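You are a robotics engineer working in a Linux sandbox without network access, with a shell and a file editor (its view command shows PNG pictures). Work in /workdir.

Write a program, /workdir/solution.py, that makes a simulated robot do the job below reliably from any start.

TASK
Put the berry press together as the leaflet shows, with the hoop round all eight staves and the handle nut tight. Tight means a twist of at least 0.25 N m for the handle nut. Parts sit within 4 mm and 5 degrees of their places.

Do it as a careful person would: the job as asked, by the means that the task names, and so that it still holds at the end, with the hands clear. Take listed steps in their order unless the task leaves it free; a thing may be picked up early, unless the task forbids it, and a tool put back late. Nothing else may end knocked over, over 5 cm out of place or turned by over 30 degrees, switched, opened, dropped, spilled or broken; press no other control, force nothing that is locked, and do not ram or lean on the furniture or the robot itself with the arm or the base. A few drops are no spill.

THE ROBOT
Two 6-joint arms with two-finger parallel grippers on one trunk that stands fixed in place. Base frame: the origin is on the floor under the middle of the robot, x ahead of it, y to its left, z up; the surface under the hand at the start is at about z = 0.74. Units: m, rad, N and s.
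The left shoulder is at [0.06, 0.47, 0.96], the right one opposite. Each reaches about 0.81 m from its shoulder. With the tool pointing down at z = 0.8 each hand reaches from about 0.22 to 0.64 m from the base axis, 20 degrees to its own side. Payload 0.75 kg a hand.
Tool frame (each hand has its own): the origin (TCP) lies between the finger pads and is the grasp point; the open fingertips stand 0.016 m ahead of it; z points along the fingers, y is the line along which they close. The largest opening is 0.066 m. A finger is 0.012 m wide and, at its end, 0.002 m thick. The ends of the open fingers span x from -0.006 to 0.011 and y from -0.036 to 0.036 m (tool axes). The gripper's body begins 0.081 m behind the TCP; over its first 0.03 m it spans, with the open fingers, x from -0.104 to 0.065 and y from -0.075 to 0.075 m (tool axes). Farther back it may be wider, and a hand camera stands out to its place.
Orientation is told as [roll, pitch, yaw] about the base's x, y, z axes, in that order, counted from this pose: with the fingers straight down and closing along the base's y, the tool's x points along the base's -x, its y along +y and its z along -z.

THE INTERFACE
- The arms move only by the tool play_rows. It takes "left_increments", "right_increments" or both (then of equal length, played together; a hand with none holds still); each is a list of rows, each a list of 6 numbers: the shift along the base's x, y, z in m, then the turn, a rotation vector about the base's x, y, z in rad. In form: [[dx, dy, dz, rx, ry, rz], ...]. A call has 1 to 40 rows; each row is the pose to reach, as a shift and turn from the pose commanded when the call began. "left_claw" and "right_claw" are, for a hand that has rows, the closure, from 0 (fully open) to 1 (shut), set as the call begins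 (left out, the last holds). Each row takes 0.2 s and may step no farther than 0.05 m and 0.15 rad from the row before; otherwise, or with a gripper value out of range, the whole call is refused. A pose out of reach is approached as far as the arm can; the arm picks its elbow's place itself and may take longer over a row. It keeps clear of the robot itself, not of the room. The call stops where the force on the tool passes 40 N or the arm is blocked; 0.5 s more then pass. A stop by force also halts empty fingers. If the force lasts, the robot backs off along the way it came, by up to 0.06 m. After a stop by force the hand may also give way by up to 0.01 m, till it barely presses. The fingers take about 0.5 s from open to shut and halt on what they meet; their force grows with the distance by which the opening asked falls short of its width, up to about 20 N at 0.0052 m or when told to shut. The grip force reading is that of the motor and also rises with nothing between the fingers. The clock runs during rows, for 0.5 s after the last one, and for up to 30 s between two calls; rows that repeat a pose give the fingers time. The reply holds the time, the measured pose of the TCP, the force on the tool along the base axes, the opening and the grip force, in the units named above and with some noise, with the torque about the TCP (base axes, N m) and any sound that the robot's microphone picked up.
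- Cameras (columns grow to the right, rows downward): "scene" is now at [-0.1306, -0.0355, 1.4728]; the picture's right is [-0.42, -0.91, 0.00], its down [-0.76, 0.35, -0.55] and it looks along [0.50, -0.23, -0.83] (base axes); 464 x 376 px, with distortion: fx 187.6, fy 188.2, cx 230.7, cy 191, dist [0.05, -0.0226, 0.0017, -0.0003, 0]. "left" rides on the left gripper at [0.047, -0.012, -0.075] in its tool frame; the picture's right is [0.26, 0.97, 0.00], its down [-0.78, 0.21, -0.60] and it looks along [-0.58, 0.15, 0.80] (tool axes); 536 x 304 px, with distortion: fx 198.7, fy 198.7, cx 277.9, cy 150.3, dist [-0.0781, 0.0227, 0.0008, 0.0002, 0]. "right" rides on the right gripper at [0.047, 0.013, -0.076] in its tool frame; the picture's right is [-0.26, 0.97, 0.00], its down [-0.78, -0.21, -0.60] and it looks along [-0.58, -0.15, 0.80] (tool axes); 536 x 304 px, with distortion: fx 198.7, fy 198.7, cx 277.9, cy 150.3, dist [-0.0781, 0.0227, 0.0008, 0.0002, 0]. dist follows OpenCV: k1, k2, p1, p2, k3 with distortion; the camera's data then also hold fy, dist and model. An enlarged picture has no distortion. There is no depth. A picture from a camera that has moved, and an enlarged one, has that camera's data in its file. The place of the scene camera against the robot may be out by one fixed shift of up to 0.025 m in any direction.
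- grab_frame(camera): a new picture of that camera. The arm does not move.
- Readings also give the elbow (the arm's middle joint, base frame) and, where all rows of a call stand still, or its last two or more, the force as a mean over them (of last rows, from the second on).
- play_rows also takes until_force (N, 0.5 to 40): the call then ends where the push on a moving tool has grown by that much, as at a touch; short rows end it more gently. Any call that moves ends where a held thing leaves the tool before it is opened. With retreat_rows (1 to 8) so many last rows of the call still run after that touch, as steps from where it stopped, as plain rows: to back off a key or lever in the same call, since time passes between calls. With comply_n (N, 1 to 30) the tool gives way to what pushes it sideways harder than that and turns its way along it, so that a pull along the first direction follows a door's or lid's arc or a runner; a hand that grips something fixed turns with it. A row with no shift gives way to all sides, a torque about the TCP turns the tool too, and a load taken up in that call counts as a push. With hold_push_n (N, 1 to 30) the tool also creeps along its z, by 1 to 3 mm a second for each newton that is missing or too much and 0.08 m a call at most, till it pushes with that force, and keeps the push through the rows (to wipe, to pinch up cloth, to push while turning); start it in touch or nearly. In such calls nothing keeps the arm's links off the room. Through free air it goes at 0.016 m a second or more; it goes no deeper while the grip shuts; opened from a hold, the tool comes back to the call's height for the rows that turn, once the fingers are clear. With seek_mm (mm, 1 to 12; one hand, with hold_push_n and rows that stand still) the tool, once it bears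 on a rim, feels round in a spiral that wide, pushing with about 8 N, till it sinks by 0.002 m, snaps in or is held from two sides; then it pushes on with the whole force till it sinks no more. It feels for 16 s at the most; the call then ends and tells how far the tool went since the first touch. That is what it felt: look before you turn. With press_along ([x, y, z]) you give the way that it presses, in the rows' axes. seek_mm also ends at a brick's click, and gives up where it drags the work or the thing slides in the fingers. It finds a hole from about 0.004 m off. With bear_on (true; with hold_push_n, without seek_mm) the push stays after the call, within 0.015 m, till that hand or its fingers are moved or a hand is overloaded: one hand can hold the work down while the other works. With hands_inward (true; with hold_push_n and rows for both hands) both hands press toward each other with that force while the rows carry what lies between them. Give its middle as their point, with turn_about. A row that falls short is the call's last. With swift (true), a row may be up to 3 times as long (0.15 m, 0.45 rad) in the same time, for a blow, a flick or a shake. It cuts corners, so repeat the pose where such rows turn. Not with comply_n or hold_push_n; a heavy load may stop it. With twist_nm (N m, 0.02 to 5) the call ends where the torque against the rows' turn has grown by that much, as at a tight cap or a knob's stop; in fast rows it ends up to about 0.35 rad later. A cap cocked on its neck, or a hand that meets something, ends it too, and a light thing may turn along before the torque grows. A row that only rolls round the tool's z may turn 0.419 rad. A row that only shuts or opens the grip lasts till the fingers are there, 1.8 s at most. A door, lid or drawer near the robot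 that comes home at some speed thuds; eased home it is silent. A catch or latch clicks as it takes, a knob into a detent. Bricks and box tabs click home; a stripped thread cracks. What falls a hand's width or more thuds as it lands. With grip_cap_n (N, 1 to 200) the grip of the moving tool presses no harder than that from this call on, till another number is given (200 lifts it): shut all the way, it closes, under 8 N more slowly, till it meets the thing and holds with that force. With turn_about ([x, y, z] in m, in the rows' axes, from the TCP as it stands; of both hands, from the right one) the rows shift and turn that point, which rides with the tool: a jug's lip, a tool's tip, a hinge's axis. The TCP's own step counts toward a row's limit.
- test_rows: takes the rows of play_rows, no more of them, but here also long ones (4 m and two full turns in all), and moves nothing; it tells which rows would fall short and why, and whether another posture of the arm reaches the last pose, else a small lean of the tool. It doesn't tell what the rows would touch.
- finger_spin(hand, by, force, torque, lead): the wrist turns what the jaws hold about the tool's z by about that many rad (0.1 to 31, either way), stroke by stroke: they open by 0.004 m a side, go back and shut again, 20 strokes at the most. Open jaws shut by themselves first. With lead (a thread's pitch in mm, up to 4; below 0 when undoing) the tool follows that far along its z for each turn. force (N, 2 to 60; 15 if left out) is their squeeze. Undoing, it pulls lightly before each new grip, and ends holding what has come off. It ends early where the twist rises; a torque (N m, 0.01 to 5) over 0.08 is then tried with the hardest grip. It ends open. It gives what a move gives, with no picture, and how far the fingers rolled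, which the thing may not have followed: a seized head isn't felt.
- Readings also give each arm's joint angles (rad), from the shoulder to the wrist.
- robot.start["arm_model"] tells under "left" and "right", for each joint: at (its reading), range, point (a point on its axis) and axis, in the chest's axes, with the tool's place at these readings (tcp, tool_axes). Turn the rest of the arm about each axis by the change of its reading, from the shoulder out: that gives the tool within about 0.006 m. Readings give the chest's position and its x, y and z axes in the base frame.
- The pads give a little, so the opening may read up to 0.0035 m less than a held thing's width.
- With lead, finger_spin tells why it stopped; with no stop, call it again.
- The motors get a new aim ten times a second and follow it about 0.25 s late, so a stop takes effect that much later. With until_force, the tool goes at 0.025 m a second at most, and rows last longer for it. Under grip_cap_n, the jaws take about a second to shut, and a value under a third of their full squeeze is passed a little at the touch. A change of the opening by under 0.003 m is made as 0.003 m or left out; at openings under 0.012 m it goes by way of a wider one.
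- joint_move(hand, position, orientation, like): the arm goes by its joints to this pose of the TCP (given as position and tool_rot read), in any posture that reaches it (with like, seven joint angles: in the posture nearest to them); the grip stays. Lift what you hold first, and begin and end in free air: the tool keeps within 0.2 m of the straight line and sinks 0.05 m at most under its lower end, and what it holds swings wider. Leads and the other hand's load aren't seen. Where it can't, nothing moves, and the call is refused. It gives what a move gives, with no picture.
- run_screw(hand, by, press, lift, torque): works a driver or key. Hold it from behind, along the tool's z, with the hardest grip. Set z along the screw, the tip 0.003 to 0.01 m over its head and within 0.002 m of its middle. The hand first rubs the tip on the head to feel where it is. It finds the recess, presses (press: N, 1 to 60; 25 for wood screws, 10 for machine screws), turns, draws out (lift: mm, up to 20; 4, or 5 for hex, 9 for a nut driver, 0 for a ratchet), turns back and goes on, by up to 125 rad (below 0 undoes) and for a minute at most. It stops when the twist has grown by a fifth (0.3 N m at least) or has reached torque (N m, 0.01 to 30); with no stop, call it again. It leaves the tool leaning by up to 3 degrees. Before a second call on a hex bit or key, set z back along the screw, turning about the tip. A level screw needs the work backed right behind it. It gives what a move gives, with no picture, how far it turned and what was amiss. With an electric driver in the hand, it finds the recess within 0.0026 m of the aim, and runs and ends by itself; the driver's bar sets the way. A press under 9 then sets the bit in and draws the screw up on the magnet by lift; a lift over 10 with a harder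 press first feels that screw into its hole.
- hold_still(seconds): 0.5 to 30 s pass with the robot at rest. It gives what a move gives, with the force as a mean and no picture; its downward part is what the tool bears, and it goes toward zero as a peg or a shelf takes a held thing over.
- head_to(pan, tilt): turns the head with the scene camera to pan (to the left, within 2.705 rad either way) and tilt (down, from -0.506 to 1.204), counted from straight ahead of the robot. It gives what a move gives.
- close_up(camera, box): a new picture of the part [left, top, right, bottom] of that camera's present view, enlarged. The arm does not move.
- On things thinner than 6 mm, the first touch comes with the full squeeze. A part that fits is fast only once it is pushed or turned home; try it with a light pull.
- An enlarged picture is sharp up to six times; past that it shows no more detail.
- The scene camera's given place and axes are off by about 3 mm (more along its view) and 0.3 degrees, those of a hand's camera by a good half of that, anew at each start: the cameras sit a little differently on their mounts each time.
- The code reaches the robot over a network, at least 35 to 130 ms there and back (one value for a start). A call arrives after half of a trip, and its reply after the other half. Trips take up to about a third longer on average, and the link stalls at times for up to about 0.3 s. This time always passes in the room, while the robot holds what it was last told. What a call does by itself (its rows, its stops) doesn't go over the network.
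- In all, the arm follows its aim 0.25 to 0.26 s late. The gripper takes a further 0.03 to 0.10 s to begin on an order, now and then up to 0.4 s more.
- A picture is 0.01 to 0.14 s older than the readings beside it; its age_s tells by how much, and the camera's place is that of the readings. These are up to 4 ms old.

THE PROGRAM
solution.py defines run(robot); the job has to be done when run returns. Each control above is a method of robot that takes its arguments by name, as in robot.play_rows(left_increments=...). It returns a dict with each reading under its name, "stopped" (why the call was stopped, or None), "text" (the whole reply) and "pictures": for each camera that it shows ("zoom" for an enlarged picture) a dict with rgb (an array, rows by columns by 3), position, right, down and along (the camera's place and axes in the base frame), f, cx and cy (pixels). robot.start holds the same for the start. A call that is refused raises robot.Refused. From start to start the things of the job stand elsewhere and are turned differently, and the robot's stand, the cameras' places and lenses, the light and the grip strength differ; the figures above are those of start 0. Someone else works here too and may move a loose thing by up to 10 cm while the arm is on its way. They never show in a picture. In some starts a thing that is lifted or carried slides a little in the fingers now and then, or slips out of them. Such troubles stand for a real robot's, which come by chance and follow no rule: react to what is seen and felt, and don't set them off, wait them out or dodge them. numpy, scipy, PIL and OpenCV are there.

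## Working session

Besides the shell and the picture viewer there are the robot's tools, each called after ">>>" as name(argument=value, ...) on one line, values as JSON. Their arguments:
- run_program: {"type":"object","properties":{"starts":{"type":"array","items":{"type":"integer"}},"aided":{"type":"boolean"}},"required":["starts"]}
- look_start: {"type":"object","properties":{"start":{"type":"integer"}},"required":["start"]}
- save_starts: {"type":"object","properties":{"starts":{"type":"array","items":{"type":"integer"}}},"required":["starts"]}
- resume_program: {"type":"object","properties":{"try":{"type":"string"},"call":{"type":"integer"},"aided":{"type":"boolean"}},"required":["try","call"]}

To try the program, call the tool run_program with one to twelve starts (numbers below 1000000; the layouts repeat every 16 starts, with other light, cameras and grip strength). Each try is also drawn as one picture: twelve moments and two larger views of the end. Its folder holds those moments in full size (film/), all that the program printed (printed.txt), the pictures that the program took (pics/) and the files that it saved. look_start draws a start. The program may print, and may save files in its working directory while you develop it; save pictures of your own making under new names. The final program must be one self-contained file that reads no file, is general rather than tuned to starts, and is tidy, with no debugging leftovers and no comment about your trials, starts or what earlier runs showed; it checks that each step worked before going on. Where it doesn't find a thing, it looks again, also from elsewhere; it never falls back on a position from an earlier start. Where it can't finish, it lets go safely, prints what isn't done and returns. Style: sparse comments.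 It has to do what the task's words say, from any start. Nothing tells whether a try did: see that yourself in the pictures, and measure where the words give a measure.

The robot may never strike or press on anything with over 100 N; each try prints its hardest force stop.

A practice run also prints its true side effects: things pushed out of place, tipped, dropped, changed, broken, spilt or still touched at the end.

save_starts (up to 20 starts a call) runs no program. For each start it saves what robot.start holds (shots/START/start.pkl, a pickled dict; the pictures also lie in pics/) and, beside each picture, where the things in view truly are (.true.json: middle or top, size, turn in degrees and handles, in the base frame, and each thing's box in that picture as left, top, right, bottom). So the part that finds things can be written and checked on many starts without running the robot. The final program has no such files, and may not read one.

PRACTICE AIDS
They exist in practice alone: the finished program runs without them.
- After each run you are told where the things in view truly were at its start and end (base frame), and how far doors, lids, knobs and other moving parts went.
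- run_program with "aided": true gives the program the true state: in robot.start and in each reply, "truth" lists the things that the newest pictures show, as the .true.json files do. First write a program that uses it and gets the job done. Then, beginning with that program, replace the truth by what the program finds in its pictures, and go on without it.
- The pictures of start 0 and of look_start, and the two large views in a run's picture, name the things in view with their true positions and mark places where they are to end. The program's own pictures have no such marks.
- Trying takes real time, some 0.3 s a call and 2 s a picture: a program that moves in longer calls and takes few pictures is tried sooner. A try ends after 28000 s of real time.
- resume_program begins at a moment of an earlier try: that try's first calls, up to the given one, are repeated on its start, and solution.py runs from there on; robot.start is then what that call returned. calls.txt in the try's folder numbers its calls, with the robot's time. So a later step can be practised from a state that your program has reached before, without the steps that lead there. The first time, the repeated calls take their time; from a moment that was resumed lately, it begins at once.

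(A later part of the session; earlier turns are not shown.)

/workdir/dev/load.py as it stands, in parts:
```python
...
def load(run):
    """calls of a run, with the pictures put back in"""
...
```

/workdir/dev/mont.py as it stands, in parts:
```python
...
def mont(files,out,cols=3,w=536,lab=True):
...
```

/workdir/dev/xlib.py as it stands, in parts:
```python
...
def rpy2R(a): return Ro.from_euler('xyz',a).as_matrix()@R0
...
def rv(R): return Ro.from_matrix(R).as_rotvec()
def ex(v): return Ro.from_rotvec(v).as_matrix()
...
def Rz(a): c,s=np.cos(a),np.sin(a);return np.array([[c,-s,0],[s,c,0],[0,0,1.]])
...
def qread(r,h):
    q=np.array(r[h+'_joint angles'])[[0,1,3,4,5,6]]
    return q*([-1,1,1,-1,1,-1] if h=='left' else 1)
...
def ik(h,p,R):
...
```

View /workdir/pics/m.png

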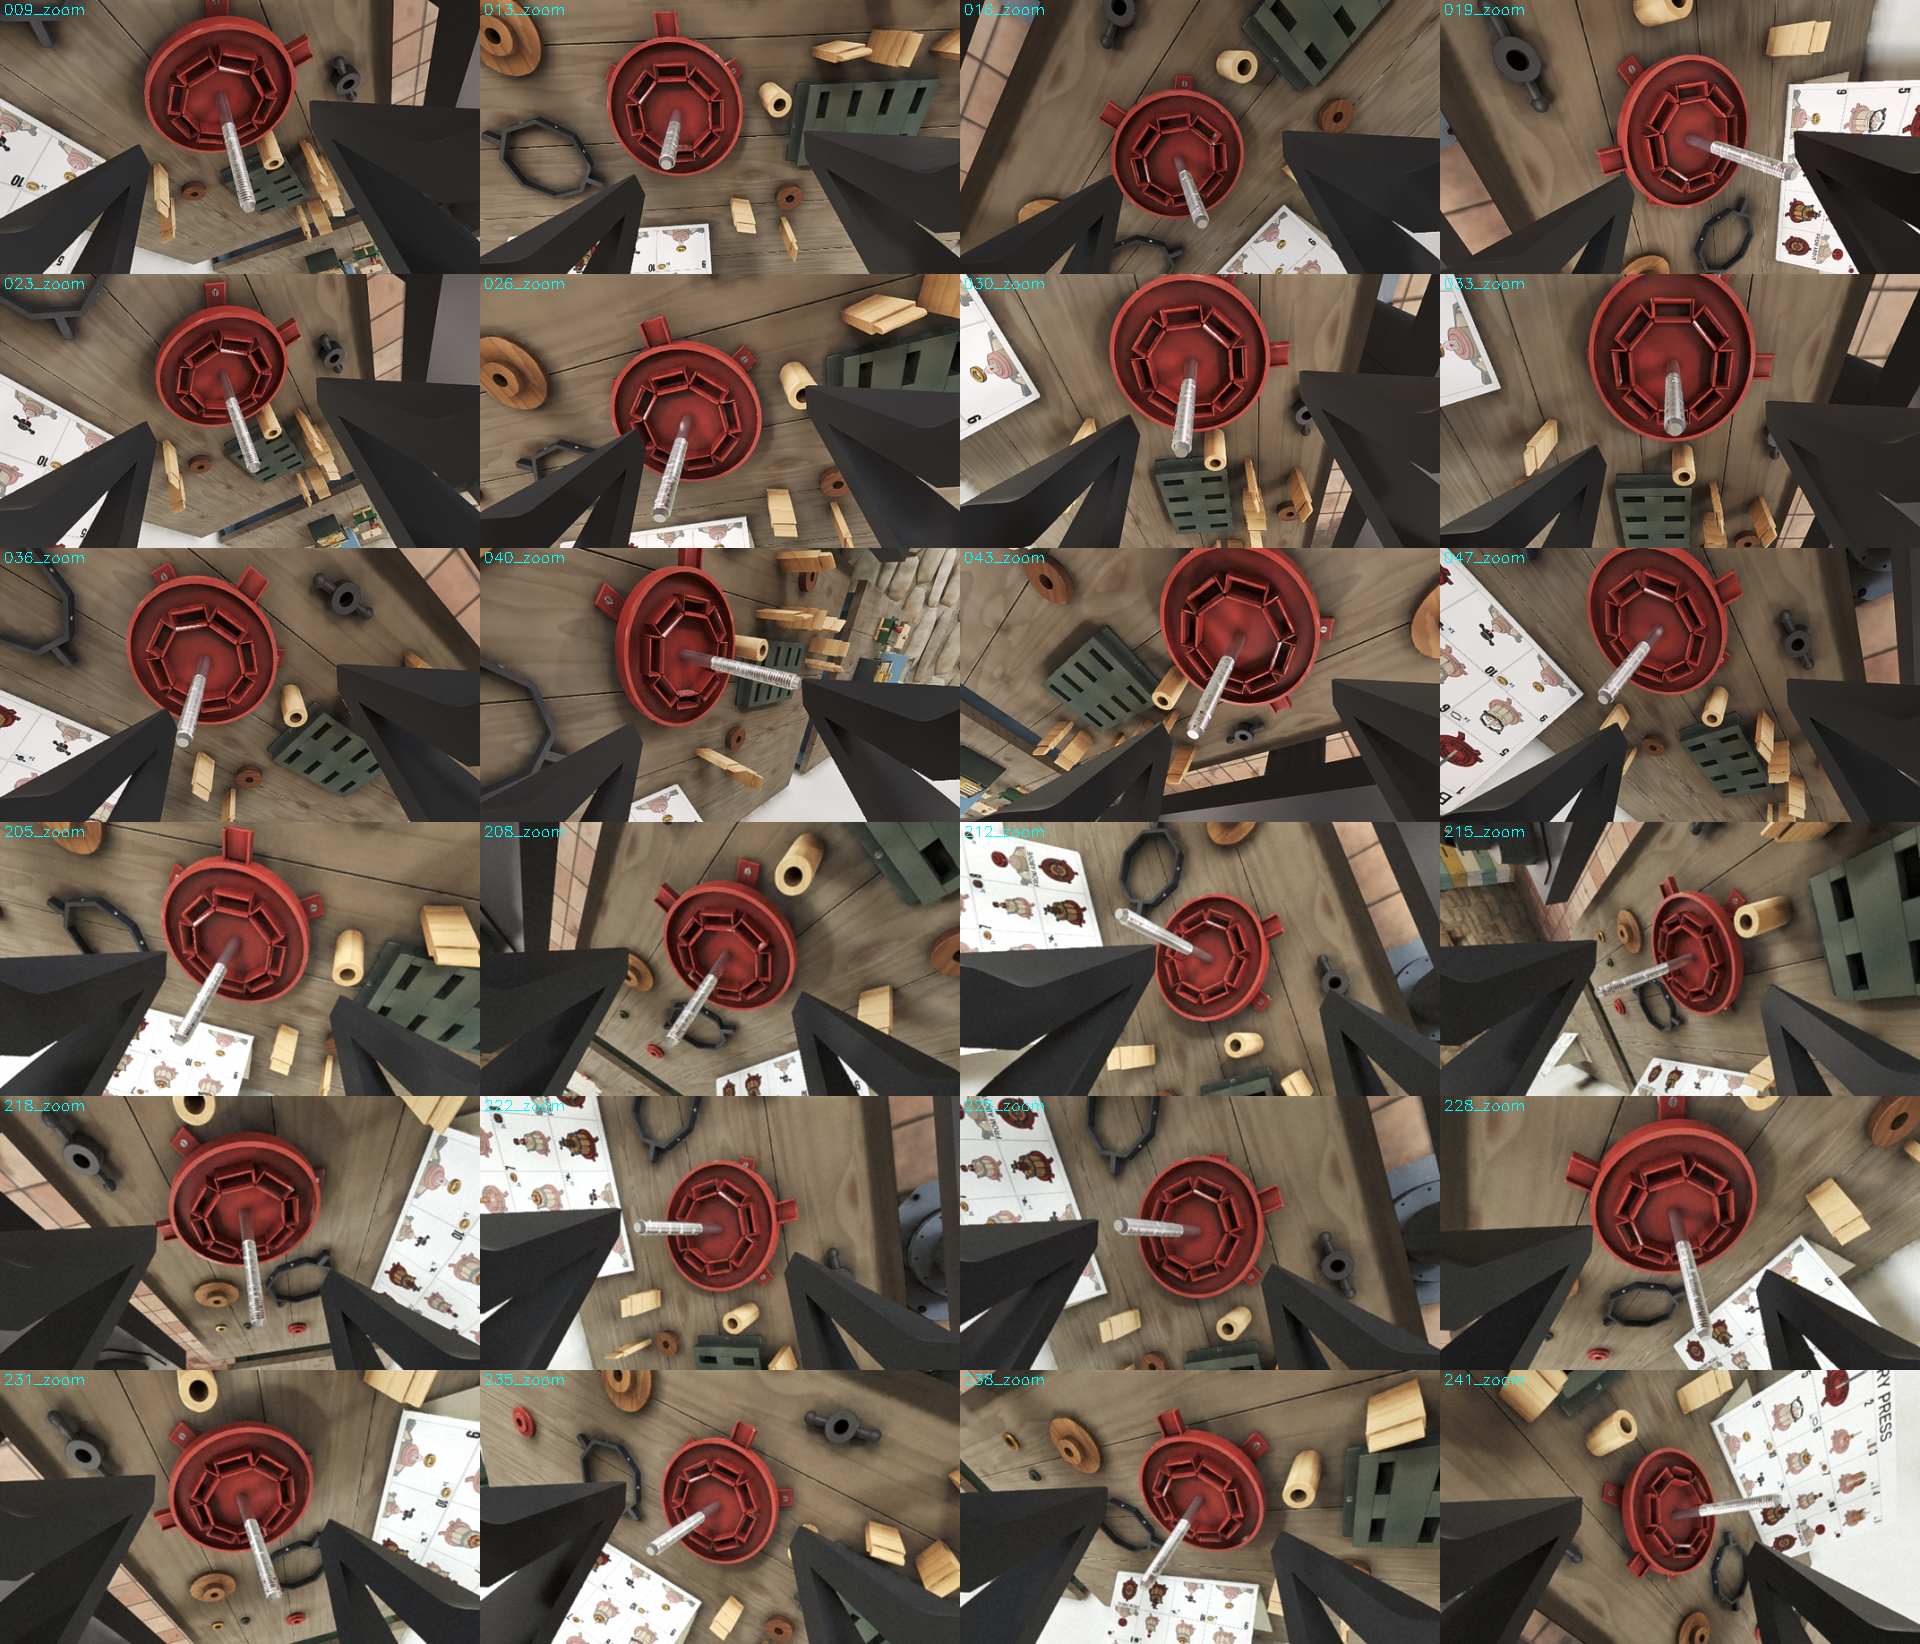

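```bash
cd /workdir; cat > dev/geo_base.py <<'E'
import sys;sys.path.insert(0,'/workdir/dev')
from xlib import *;from load import load;from mont import mont
from scipy.optimize import least_squares
from scipy import ndimage as ni
G0=dict(R=0.100,Ri=0.095,zr=0.048,zb=0.028,ro=0.069,ri=0.050,w=0.021,zp=0.052,rs=0.008,zs=0.215,rt=0.0055,zt=0.222,sw=0.014,sx=0.128,sz=0.04,fr=0.125,fw=0.015,fz=0.005)
def curves(g,c):
    """points, tangents, inward dirs, kind; c = camera in base frame"""
    P=[];T=[];I=[];K=[]
    def add(p,t,i,k):
        n=len(p);P.append(p);T.append(np.broadcast_to(t,(n,3)));I.append(np.broadcast_to(i,(n,3)));K.extend([k]*n)
    def circ(r,z,n,sg,k):
        a=np.arange(n)*2*np.pi/n;e=np.c_[np.cos(a),np.sin(a),0*a];add(e*r+[0,0,z],np.c_[-e[:,1],e[:,0],0*a],e*sg,k)
    def seg(a,b,n,i,k,R=np.eye(3)):
        a,b=R@a,R@b;t=np.linspace(.15,.85,n)[:,None];add(a+(b-a)*t,(b-a)/np.linalg.norm(b-a),R@i,k)
    circ(g['R'],g['zr'],90,-1,'rim');circ(g['Ri'],g['zr'],90,1,'b');circ(g['R'],g['zb'],90,-1,'bot');circ(g['rt'],g['zt'],12,-1,'u')
    for k in range(8):
        R=Rz(k*np.pi/4);z=g['zp'];w=g['w']
        seg([g['ro'],-w,z],[g['ro'],w,z],8,[-1,0,0],'b',R);seg([g['ri'],-w,z],[g['ri'],w,z],8,[1,0,0],'b',R)
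        for s in(-1,1): seg([g['ri']+.005,s*w,z],[g['ro'],s*w,z],3,[0,-s,0],'b',R)
    d=np.r_[c[:2],0];d/=np.linalg.norm(d);t=np.array([-d[1],d[0],0]);al=np.arcsin(min(g['rs']/np.hypot(*c[:2]),1))
    for s in(-1,1):
        e=s*t*np.cos(al)+d*np.sin(al);seg(e*g['rs']+[0,0,.09],e*g['rs']+[0,0,.22],24,-s*t,'scr')
        seg([-g['R'],s*g['sw'],g['sz']],[-g['sx'],s*g['sw'],g['sz']],5,[0,-s,0],'r')
    for k in range(3):
        R=Rz(k*2*np.pi/3)
        for s in(-1,1): seg([0.1,s*g['fw'],g['fz']],[g['fr'],s*g['fw'],g['fz']],4,[0,-s,0],'foot',R)
        seg([g['fr'],-g['fw'],g['fz']],[g['fr'],g['fw'],g['fz']],5,[-1,0,0],'foot',R)
    return np.vstack(P),np.vstack(T),np.vstack(I),np.array(K)
def camof(p): return np.array([p['right'],p['down'],p['along']]).T,p['position']
def proj(p,R,t,P):
    Y=(P-t)@R;return Y[:,:2]/Y[:,2:]*p['f']+[p['cx'],p['cy']]
def chans(p):
    if 'ch' not in p:
        im=ni.gaussian_filter(p['rgb'].astype(np.float32),(.7,.7,0))+6
        p['ch']=(np.log(im[...,0]/im[...,1]),np.log(im.sum(2)),im)
    return p['ch']
def vis(g,P,K,c,I):
    v=np.ones(len(P),bool);front=((c-P)[:,:2]*P[:,:2]).sum(1)>0
    v[(K=='bot')&~front]=False
    t=(g['zb']-P[:,2])/(c[2]-P[:,2]);Q=P+(c-P)*t[:,None];t=(g['zr']-P[:,2])/(c[2]-P[:,2]);Q2=P+(c-P)*t[:,None]
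    v[(K=='foot')&((np.hypot(*Q[:,:2].T)<g['R']+.003)|(np.hypot(*Q2[:,:2].T)<g['R']+.003))]=False
    return v,front
def measure(p,g,R,t,L,sig):
    P,T,I,K=curves(g,t);v,front=vis(g,P,K,t,I)
    u=proj(p,R,t,P);d=proj(p,R,t,P+T*1e-4)-u;n=np.c_[-d[:,1],d[:,0]];n/=np.linalg.norm(n,axis=1)[:,None]
    ins=I+np.where((K=='bot')[:,None],[0,0,1.],0)
    n*=-np.sign(((proj(p,R,t,P+ins*1e-4)-u)*n).sum(1))[:,None]
    s=np.arange(-L,L+.01,.25);U=u[:,None]+n[:,None]*s[:,None]
    red,lum,im=chans(p)
    f=lambda a:ni.map_coordinates(a,[U[...,1],U[...,0]],order=1,mode='nearest')
    gr=-np.gradient(f(red),s,axis=1);l=np.exp(f(lum));gl=-np.gradient(l,s,axis=1)/l.mean(1)[:,None]
    gg=np.abs(np.gradient(f(im[...,1]),s,axis=1))/f(im[...,1]).mean(1)[:,None]
    isr=np.isin(K,['r','bot','foot'])|((K=='rim')&~front)
    sc=np.where(isr[:,None],gr,np.where(np.isin(K,['u','scr'])[:,None],gg,gl))
    sc=np.maximum(sc,0);pk=np.zeros_like(sc);pk[:,1:-1]=np.where((sc[:,1:-1]>=sc[:,2:])&(sc[:,1:-1]>sc[:,:-2]),sc[:,1:-1],0)
    w=np.minimum(pk,.25)*np.exp(-.5*(s/sig)**2);j=w.argmax(1);i=np.arange(len(P))
    H,W=red.shape;v&=(u[:,0]>2)&(u[:,0]<W-3)&(u[:,1]>2)&(u[:,1]<H-3)&(pk[i,j]>0.03)
    return dict(v=v,n=n,tg=u+n*s[j][:,None],w=np.minimum(pk[i,j],.15)/.15,K=K)
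def resid(p,g,R,t,m):
    P=curves(g,t)[0];return (((proj(p,R,t,P)-m['tg'])*m['n']).sum(1)*m['w'])[m['v']]
def upd(R,t,x):
    c=np.array([0,0,.06]);Q=ex(x[:3]);return Q@R,Q@(t-c)+c+x[3:]
def fitview(p,g,R,t,sigs=(12,8,8,5,5,3,3,2,1.5,1.5),pw=3):
    for sg in sigs:
        m=measure(p,g,R,t,int(2.2*sg+1),sg)
        x=least_squares(lambda x:np.r_[resid(p,g,*upd(R,t,x),m),x[:3]*pw*sg*10,x[3:]*sg*30],np.zeros(6),loss='cauchy',f_scale=sg/3,x_scale=.01,max_nfev=6).x
        R,t=upd(R,t,x)
    r=resid(p,g,R,t,m);return R,t,(np.abs(r)<0.8).sum(),m
def coarse(p,g,R,t,S=70):
    red=np.clip((chans(p)[0]-0.5)*5,-1,1)
    a=np.linspace(0,6.28,40);P=np.vstack([np.c_[np.cos(a)*.1,np.sin(a)*.1,0*a+z] for z in(g['zr'],g['zb'])])
    u=proj(p,R,t,P);M=np.zeros((red.shape[0]+2*S,red.shape[1]+2*S),np.float32);cv2.fillConvexPoly(M,cv2.convexHull((u+S).astype(np.int32)),1)
    C=cv2.matchTemplate(M,red.astype(np.float32),cv2.TM_CCORR);j,i=np.unravel_index(C.argmax(),C.shape)
    d=np.array([S-i,S-j]);u0=u.mean(0)-[p['cx'],p['cy']]
    a=np.r_[u0,p['f']];b=np.r_[u0+d,p['f']];a/=np.linalg.norm(a);b/=np.linalg.norm(b)
    return R@ex(np.cross(b,a)),t
def draw(p,g,R,t,k=3):
    im=cv2.resize(p['rgb'][...,::-1],None,fx=k,fy=k,interpolation=cv2.INTER_CUBIC)
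    P,T,I,K=curves(g,t);v,_=vis(g,P,K,t,I);U=(proj(p,R,t,P[v])+.5)*k-.5
    for u in U: cv2.circle(im,tuple(int(a) for a in np.round(u*16)),16,(0,255,0),-1,shift=4)
    c=((U.min(0)+U.max(0))/2).astype(int);h=int(np.ptp(U,axis=0).max()/2+20);im=np.pad(im,((h,h),(h,h),(0,0)))
    return im[c[1]:c[1]+2*h,c[0]:c[0]+2*h]
def scenefit(p,g):
    R,t=camof(p);red=chans(p)[0]>0.55;lb,n=ni.label(ni.binary_opening(red,iterations=2));k=np.argmax(np.bincount(lb.ravel())[1:])+1
    v,u=ni.center_of_mass(ni.binary_fill_holes(lb==k));ray=R@[u-p['cx'],v-p['cy'],p['f']];B=t+ray*(0.74+g['zr']-.01-t[2])/ray[2];B[2]=.74
    x=np.r_[B[:2],0.]
    cam=lambda x:(Rz(-x[2])@R,Rz(-x[2])@(t-[x[0],x[1],.74]))
    for sg in(12,8,8,5,5,3,3,2,2,1.5,1.5):
        m=measure(p,g,*cam(x),int(2.2*sg+1),sg)
        x=least_squares(lambda x:resid(p,g,*cam(x),m),x,loss='cauchy',f_scale=sg/3,x_scale=.01,max_nfev=6).x
    return x,cam(x)
if __name__=='__main__':
    L=load('/workdir/runs/007_start8');g=G0
    p=[d for d in L if d['tag']=='base'][0]['pictures']['zoom']
    B,(R,t)=scenefit(p,g);print(B);ims=[draw(p,g,R,t)]
    Z=[d['pictures']['zoom'] for d in L if d['tag'] in('left','right')]
    for p in [Z[i] for i in(0,1,9,30,33)]:
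        R,t=camof(p);R,t=Rz(-B[2])@R,Rz(-B[2])@(t-[B[0],B[1],.74])
        R,t=coarse(p,g,R,t);R,t,n,m=fitview(p,g,R,t);print(n);ims.append(draw(p,g,R,t))
    mont(ims,'/workdir/pics/m.png',3,640)
E
time python3 dev/geo_base.py
```

```text
[ 0.46083561 -0.13242884  0.01261232]
340
325
345
319
326
real	0m6.061s
user	0m5.703s
sys	0m0.289s
```

View /workdir/pics/m.png

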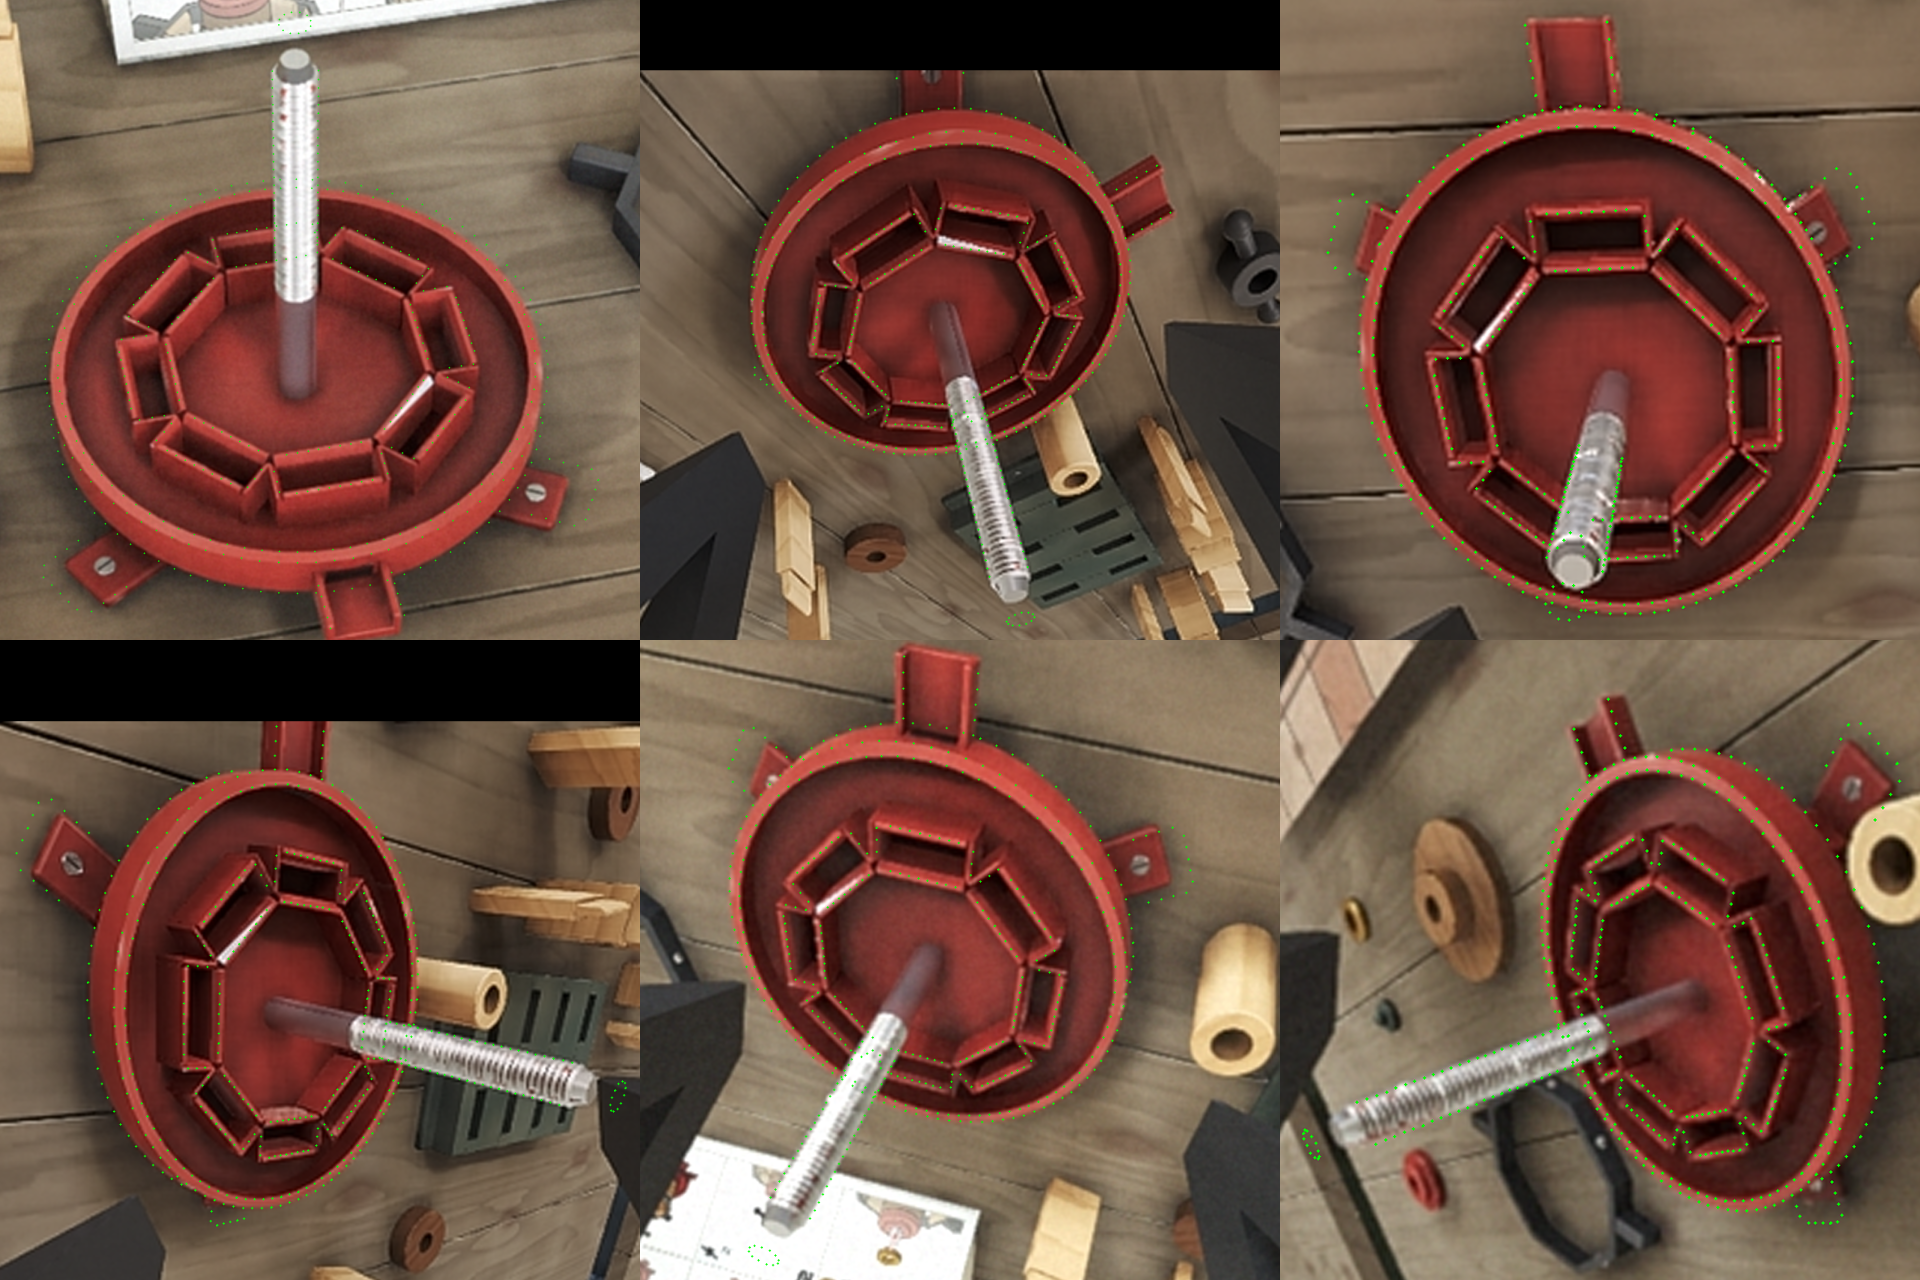

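```bash
cd /workdir; cat > dev/geo_base2.py <<'E'
from geo_base import *
import glob
g=dict(G0);g.update(R=0.098,Ri=0.093,zt=0.210,zs=0.203,fr=0.115,fw=0.013,zb=0.03)
import geo_base
V=[];S=[]
for run in sorted(glob.glob('/workdir/runs/00[56]_*')):
    p=[d for d in load(run) if d['tag']=='base'][0]['pictures']['zoom'];S.append([p,scenefit(p,g)[0]])
BB={}
for run in('/workdir/runs/007_start8','/workdir/runs/007_start4'):
    L=load(run);p=[d for d in L if d['tag']=='base'][0]['pictures']['zoom'];B=scenefit(p,g)[0];BB[run]=p
    for d in L:
        if d['tag'] in('left','right'):
            p=d['pictures']['zoom'];R,t=camof(p);R,t=Rz(-B[2])@R,Rz(-B[2])@(t-[B[0],B[1],.74])
            R,t=coarse(p,g,R,t);R,t,n,m=fitview(p,g,R,t);V.append([p,R,t,run,d,n])
keys=[k for k in g if k not in('fz','zs','sx')]
def scam(p,x):
    R,t=camof(p);return Rz(-x[2])@R,Rz(-x[2])@(t-[x[0],x[1],.74])
for it,sg in enumerate((5,5,4,4,3,3,2,2,1.5,1.2,1.2,1.2)):
    H=np.eye(len(keys))*1e4;b=np.zeros(len(keys));blocks=[]
    for v in V+S:
        p=v[0]
        if len(v)>2: cam=lambda x:upd(v[1],v[2],x);x0=np.zeros(6)
        else: cam=lambda x:scam(p,x);x0=v[1]
        m=measure(p,g,*cam(x0),int(2.2*sg+1),sg);r=resid(p,g,*cam(x0),m)
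        w=1/np.sqrt(1+(r/(sg/2.5))**2)
        Jx=np.array([(resid(p,g,*cam(x0+e*1e-5),m)-r)/1e-5 for e in np.eye(len(x0))]).T*w[:,None]
        Jg=np.array([(resid(p,{**g,k:g[k]+1e-5},*cam(x0),m)-r)/1e-5 for k in keys]).T*w[:,None];r=r*w
        A=np.linalg.inv(Jx.T@Jx);C=Jx.T@Jg;H+=Jg.T@Jg-C.T@A@C;b+=Jg.T@r-C.T@A@(Jx.T@r);blocks.append((A,C,Jx.T@r))
        if len(v)>2: v[5]=(np.abs(r/w)<.8).sum()
    dg=-np.linalg.solve(H,b)
    for k,d in zip(keys,dg): g[k]+=d
    for v,(A,C,e) in zip(V+S,blocks):
        dx=-A@(e+C@dg)
        if len(v)>2: v[1],v[2]=upd(v[1],v[2],dx)
        else: v[1]=v[1]+dx
    print({k:round(float(a)*1e3,1) for k,a in g.items()})
print([int(v[5]) for v in V]);print(np.round([s[1] for s in S],3))
out=[dict(run=v[3],h=v[4]['tag'],R=v[1],t=v[2],n=v[5],cam=camof(v[0]),d={k:a for k,a in v[4].items() if k!='pictures'}) for v in V]
pickle.dump((g,out,{r:scenefit(p,g)[0] for r,p in BB.items()}),open('/workdir/dev/bundle.pkl','wb'))
mont([draw(S[7][0],g,*scam(*S[7]),4)]+[draw(V[i][0],g,V[i][1],V[i][2],4) for i in(0,1,9,30,33)],'/workdir/pics/m.png',3,640)
E
cd dev; time python3 geo_base2.py
```

```text
{'R': 97.3, 'Ri': 92.1, 'zr': 51.3, 'zb': 32.4, 'ro': 68.5, 'ri': 48.0, 'w': 21.8, 'zp': 56.9, 'rs': 7.8, 'zs': 203.0, 'rt': 5.0, 'zt': 211.3, 'sw': 14.6, 'sx': 128.0, 'sz': 40.6, 'fr': 112.4, 'fw': 13.6, 'fz': 5.0}
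{'R': 97.1, 'Ri': 92.0, 'zr': 51.8, 'zb': 32.9, 'ro': 68.5, 'ri': 47.7, 'w': 22.1, 'zp': 57.8, 'rs': 7.8, 'zs': 203.0, 'rt': 4.9, 'zt': 211.3, 'sw': 14.9, 'sx': 128.0, 'sz': 39.5, 'fr': 112.0, 'fw': 14.1, 'fz': 5.0}
{'R': 97.1, 'Ri': 91.9, 'zr': 52.0, 'zb': 33.0, 'ro': 68.4, 'ri': 47.6, 'w': 22.1, 'zp': 57.8, 'rs': 7.8, 'zs': 203.0, 'rt': 4.9, 'zt': 211.1, 'sw': 15.1, 'sx': 128.0, 'sz': 39.0, 'fr': 111.9, 'fw': 14.1, 'fz': 5.0}
{'R': 97.1, 'Ri': 91.9, 'zr': 52.0, 'zb': 33.1, 'ro': 68.4, 'ri': 47.6, 'w': 22.1, 'zp': 57.9, 'rs': 7.8, 'zs': 203.0, 'rt': 5.0, 'zt': 211.0, 'sw': 15.2, 'sx': 128.0, 'sz': 38.8, 'fr': 111.9, 'fw': 14.2, 'fz': 5.0}
{'R': 97.2, 'Ri': 91.8, 'zr': 52.1, 'zb': 33.2, 'ro': 68.4, 'ri': 47.6, 'w': 22.1, 'zp': 57.8, 'rs': 7.8, 'zs': 203.0, 'rt': 5.0, 'zt': 211.1, 'sw': 15.2, 'sx': 128.0, 'sz': 38.7, 'fr': 111.9, 'fw': 14.2, 'fz': 5.0}
{'R': 97.2, 'Ri': 91.8, 'zr': 52.2, 'zb': 33.2, 'ro': 68.4, 'ri': 47.6, 'w': 22.1, 'zp': 57.8, 'rs': 7.8, 'zs': 203.0, 'rt': 5.0, 'zt': 211.1, 'sw': 15.2, 'sx': 128.0, 'sz': 38.7, 'fr': 111.9, 'fw': 14.2, 'fz': 5.0}
{'R': 97.2, 'Ri': 91.8, 'zr': 52.3, 'zb': 33.2, 'ro': 68.4, 'ri': 47.5, 'w': 22.1, 'zp': 57.8, 'rs': 7.8, 'zs': 203.0, 'rt': 5.0, 'zt': 211.1, 'sw': 15.2, 'sx': 128.0, 'sz': 38.7, 'fr': 111.9, 'fw': 14.2, 'fz': 5.0}
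{'R': 97.2, 'Ri': 91.7, 'zr': 52.3, 'zb': 33.2, 'ro': 68.4, 'ri': 47.5, 'w': 22.1, 'zp': 57.8, 'rs': 7.9, 'zs': 203.0, 'rt': 5.0, 'zt': 211.1, 'sw': 15.3, 'sx': 128.0, 'sz': 38.7, 'fr': 111.9, 'fw': 14.2, 'fz': 5.0}
{'R': 97.2, 'Ri': 91.7, 'zr': 52.3, 'zb': 33.2, 'ro': 68.4, 'ri': 47.5, 'w': 22.0, 'zp': 57.8, 'rs': 7.9, 'zs': 203.0, 'rt': 5.0, 'zt': 211.1, 'sw': 15.3, 'sx': 128.0, 'sz': 38.7, 'fr': 111.9, 'fw': 14.2, 'fz': 5.0}
{'R': 97.1, 'Ri': 91.7, 'zr': 52.4, 'zb': 33.1, 'ro': 68.4, 'ri': 47.5, 'w': 22.0, 'zp': 57.8, 'rs': 7.9, 'zs': 203.0, 'rt': 5.0, 'zt': 211.1, 'sw': 15.3, 'sx': 128.0, 'sz': 38.7, 'fr': 111.9, 'fw': 14.2, 'fz': 5.0}
{'R': 97.1, 'Ri': 91.7, 'zr': 52.4, 'zb': 33.1, 'ro': 68.4, 'ri': 47.5, 'w': 22.0, 'zp': 57.8, 'rs': 7.9, 'zs': 203.0, 'rt': 5.0, 'zt': 211.1, 'sw': 15.3, 'sx': 128.0, 'sz': 38.7, 'fr': 111.9, 'fw': 14.2, 'fz': 5.0}
{'R': 97.1, 'Ri': 91.7, 'zr': 52.4, 'zb': 33.1, 'ro': 68.4, 'ri': 47.5, 'w': 22.0, 'zp': 57.8, 'rs': 7.9, 'zs': 203.0, 'rt': 5.0, 'zt': 211.1, 'sw': 15.3, 'sx': 128.0, 'sz': 38.7, 'fr': 111.9, 'fw': 14.2, 'fz': 5.0}
[414, 428, 429, 440, 430, 413, 399, 373, 425, 428, 397, 397, 358, 425, 430, 430, 362, 408, 338, 443, 420, 418, 423, 421, 420, 421, 417, 413, 419, 420, 433, 433, 432, 436, 446, 430, 432, 422, 441, 430, 430, 430, 432, 444, 433, 434, 445, 436, 424, 434, 435, 440, 442, 446, 445, 440, 445, 442, 443, 443, 428, 393, 440, 419, 437, 437, 435, 424, 420, 423, 426, 442, 446, 464, 451, 428, 416, 437, 446, 432, 436, 436, 437, 446, 435, 438, 437, 440, 430, 446, 432, 425, 364, 427, 438, 420, 446, 430, 430, 431, 436, 366, 422, 447, 422, 425, 435, 436, 438, 435, 404, 440, 441, 442, 441, 446, 446, 451, 439, 442]
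[[ 0.487 -0.321 -0.002]
 [ 0.426 -0.159 -0.003]
 [ 0.446 -0.142  0.004]
 [ 0.436 -0.352  0.001]
 [ 0.495 -0.015 -0.004]
 [ 0.428 -0.254 -0.001]
 [ 0.418 -0.139 -0.002]
 [ 0.445 -0.187  0.002]
 [ 0.463 -0.214 -0.006]
 [ 0.501 -0.033  0.001]
 [ 0.504 -0.162  0.003]
 [ 0.489 -0.316 -0.005]
 [ 0.46  -0.135  0.004]
 [ 0.486 -0.315  0.003]
 [ 0.455 -0.131  0.008]
 [ 0.502 -0.183 -0.003]]
real	2m46.477s
user	2m44.461s
sys	0m1.287s
```

View /workdir/pics/m.png

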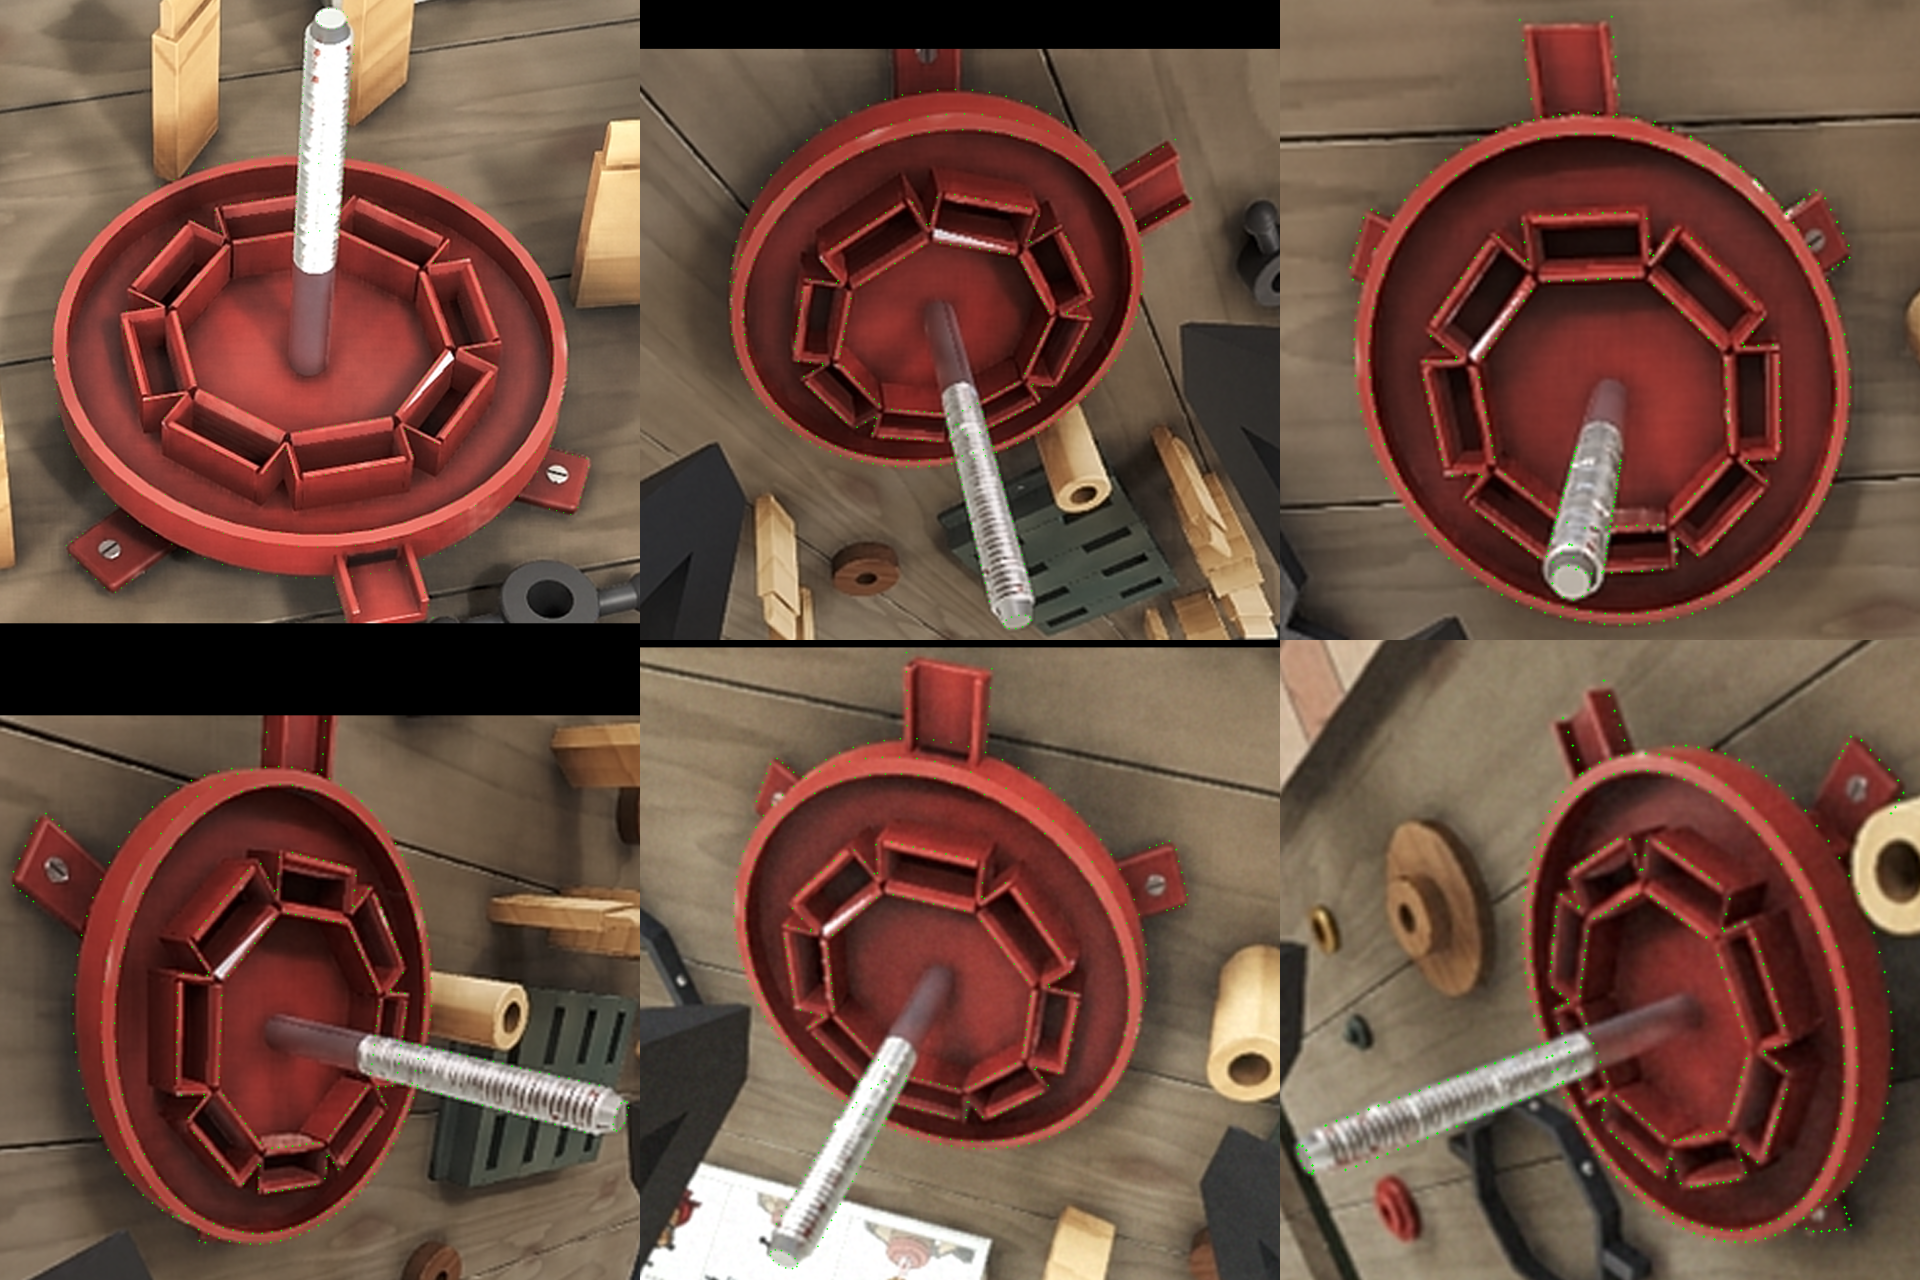

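```bash
cd /workdir
cat > dev/an1.py <<'E'
from xlib import *
from scipy.optimize import least_squares
np.set_printoptions(linewidth=200,suppress=True,precision=2)
g,V,BB=pickle.load(open('/workdir/dev/bundle.pkl','rb'))
def Tm(R,t): T=np.eye(4);T[:3,:3]=R;T[:3,3]=t;return T
def lg(A,B): return np.r_[(A[:3,3]-B[:3,3])*1e3,np.degrees(rv(A[:3,:3]@B[:3,:3].T))]
D={}
for v in V:
    B=BB[v['run']];h=v['h'];Tb=Tm(Rz(0),[B[0],B[1],.74]);Tc=Tb@Tm(v['R'],v['t'])
    Tt=Tm(rpy2R(v['d'][h+'_tool_rot']),v['d'][h+'_position']);Tn=Tm(*v['cam']);M=np.linalg.inv(Tt)@Tn
    D.setdefault((v['run'],h),[]).append((qread(v['d'],h),Tt,Tc@np.linalg.inv(M),M))
if __name__=='__main__':
  for k in list(D)[:2]:
    print(k, np.mean([m[:3,3] for *_,m in D[k]],0)*1e3,np.std([m[:3,3] for *_,m in D[k]],0)*1e3)
    for q,Tt,Ta,M in D[k]:
        qa=ik(k[1],Ta[:3,3],Ta[:3,:3]);qr=ik(k[1],Tt[:3,3],Tt[:3,:3]);print(q,lg(Ta,Tt),np.degrees(qa-qr) if qa is not None else None)
E
cd dev; python3 an1.py
```

```text
Traceback (most recent call last):
  File "/workdir/dev/an1.py", line 10, in <module>
    Tt=Tm(rpy2R(v['d'][h+'_tool_rot']),v['d'][h+'_position']);Tn=Tm(*v['cam']);M=np.linalg.inv(Tt)@Tn
                ~~~~~~^^^^^^^^^^^^^^^
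KeyError: 'right_tool_rot'
```

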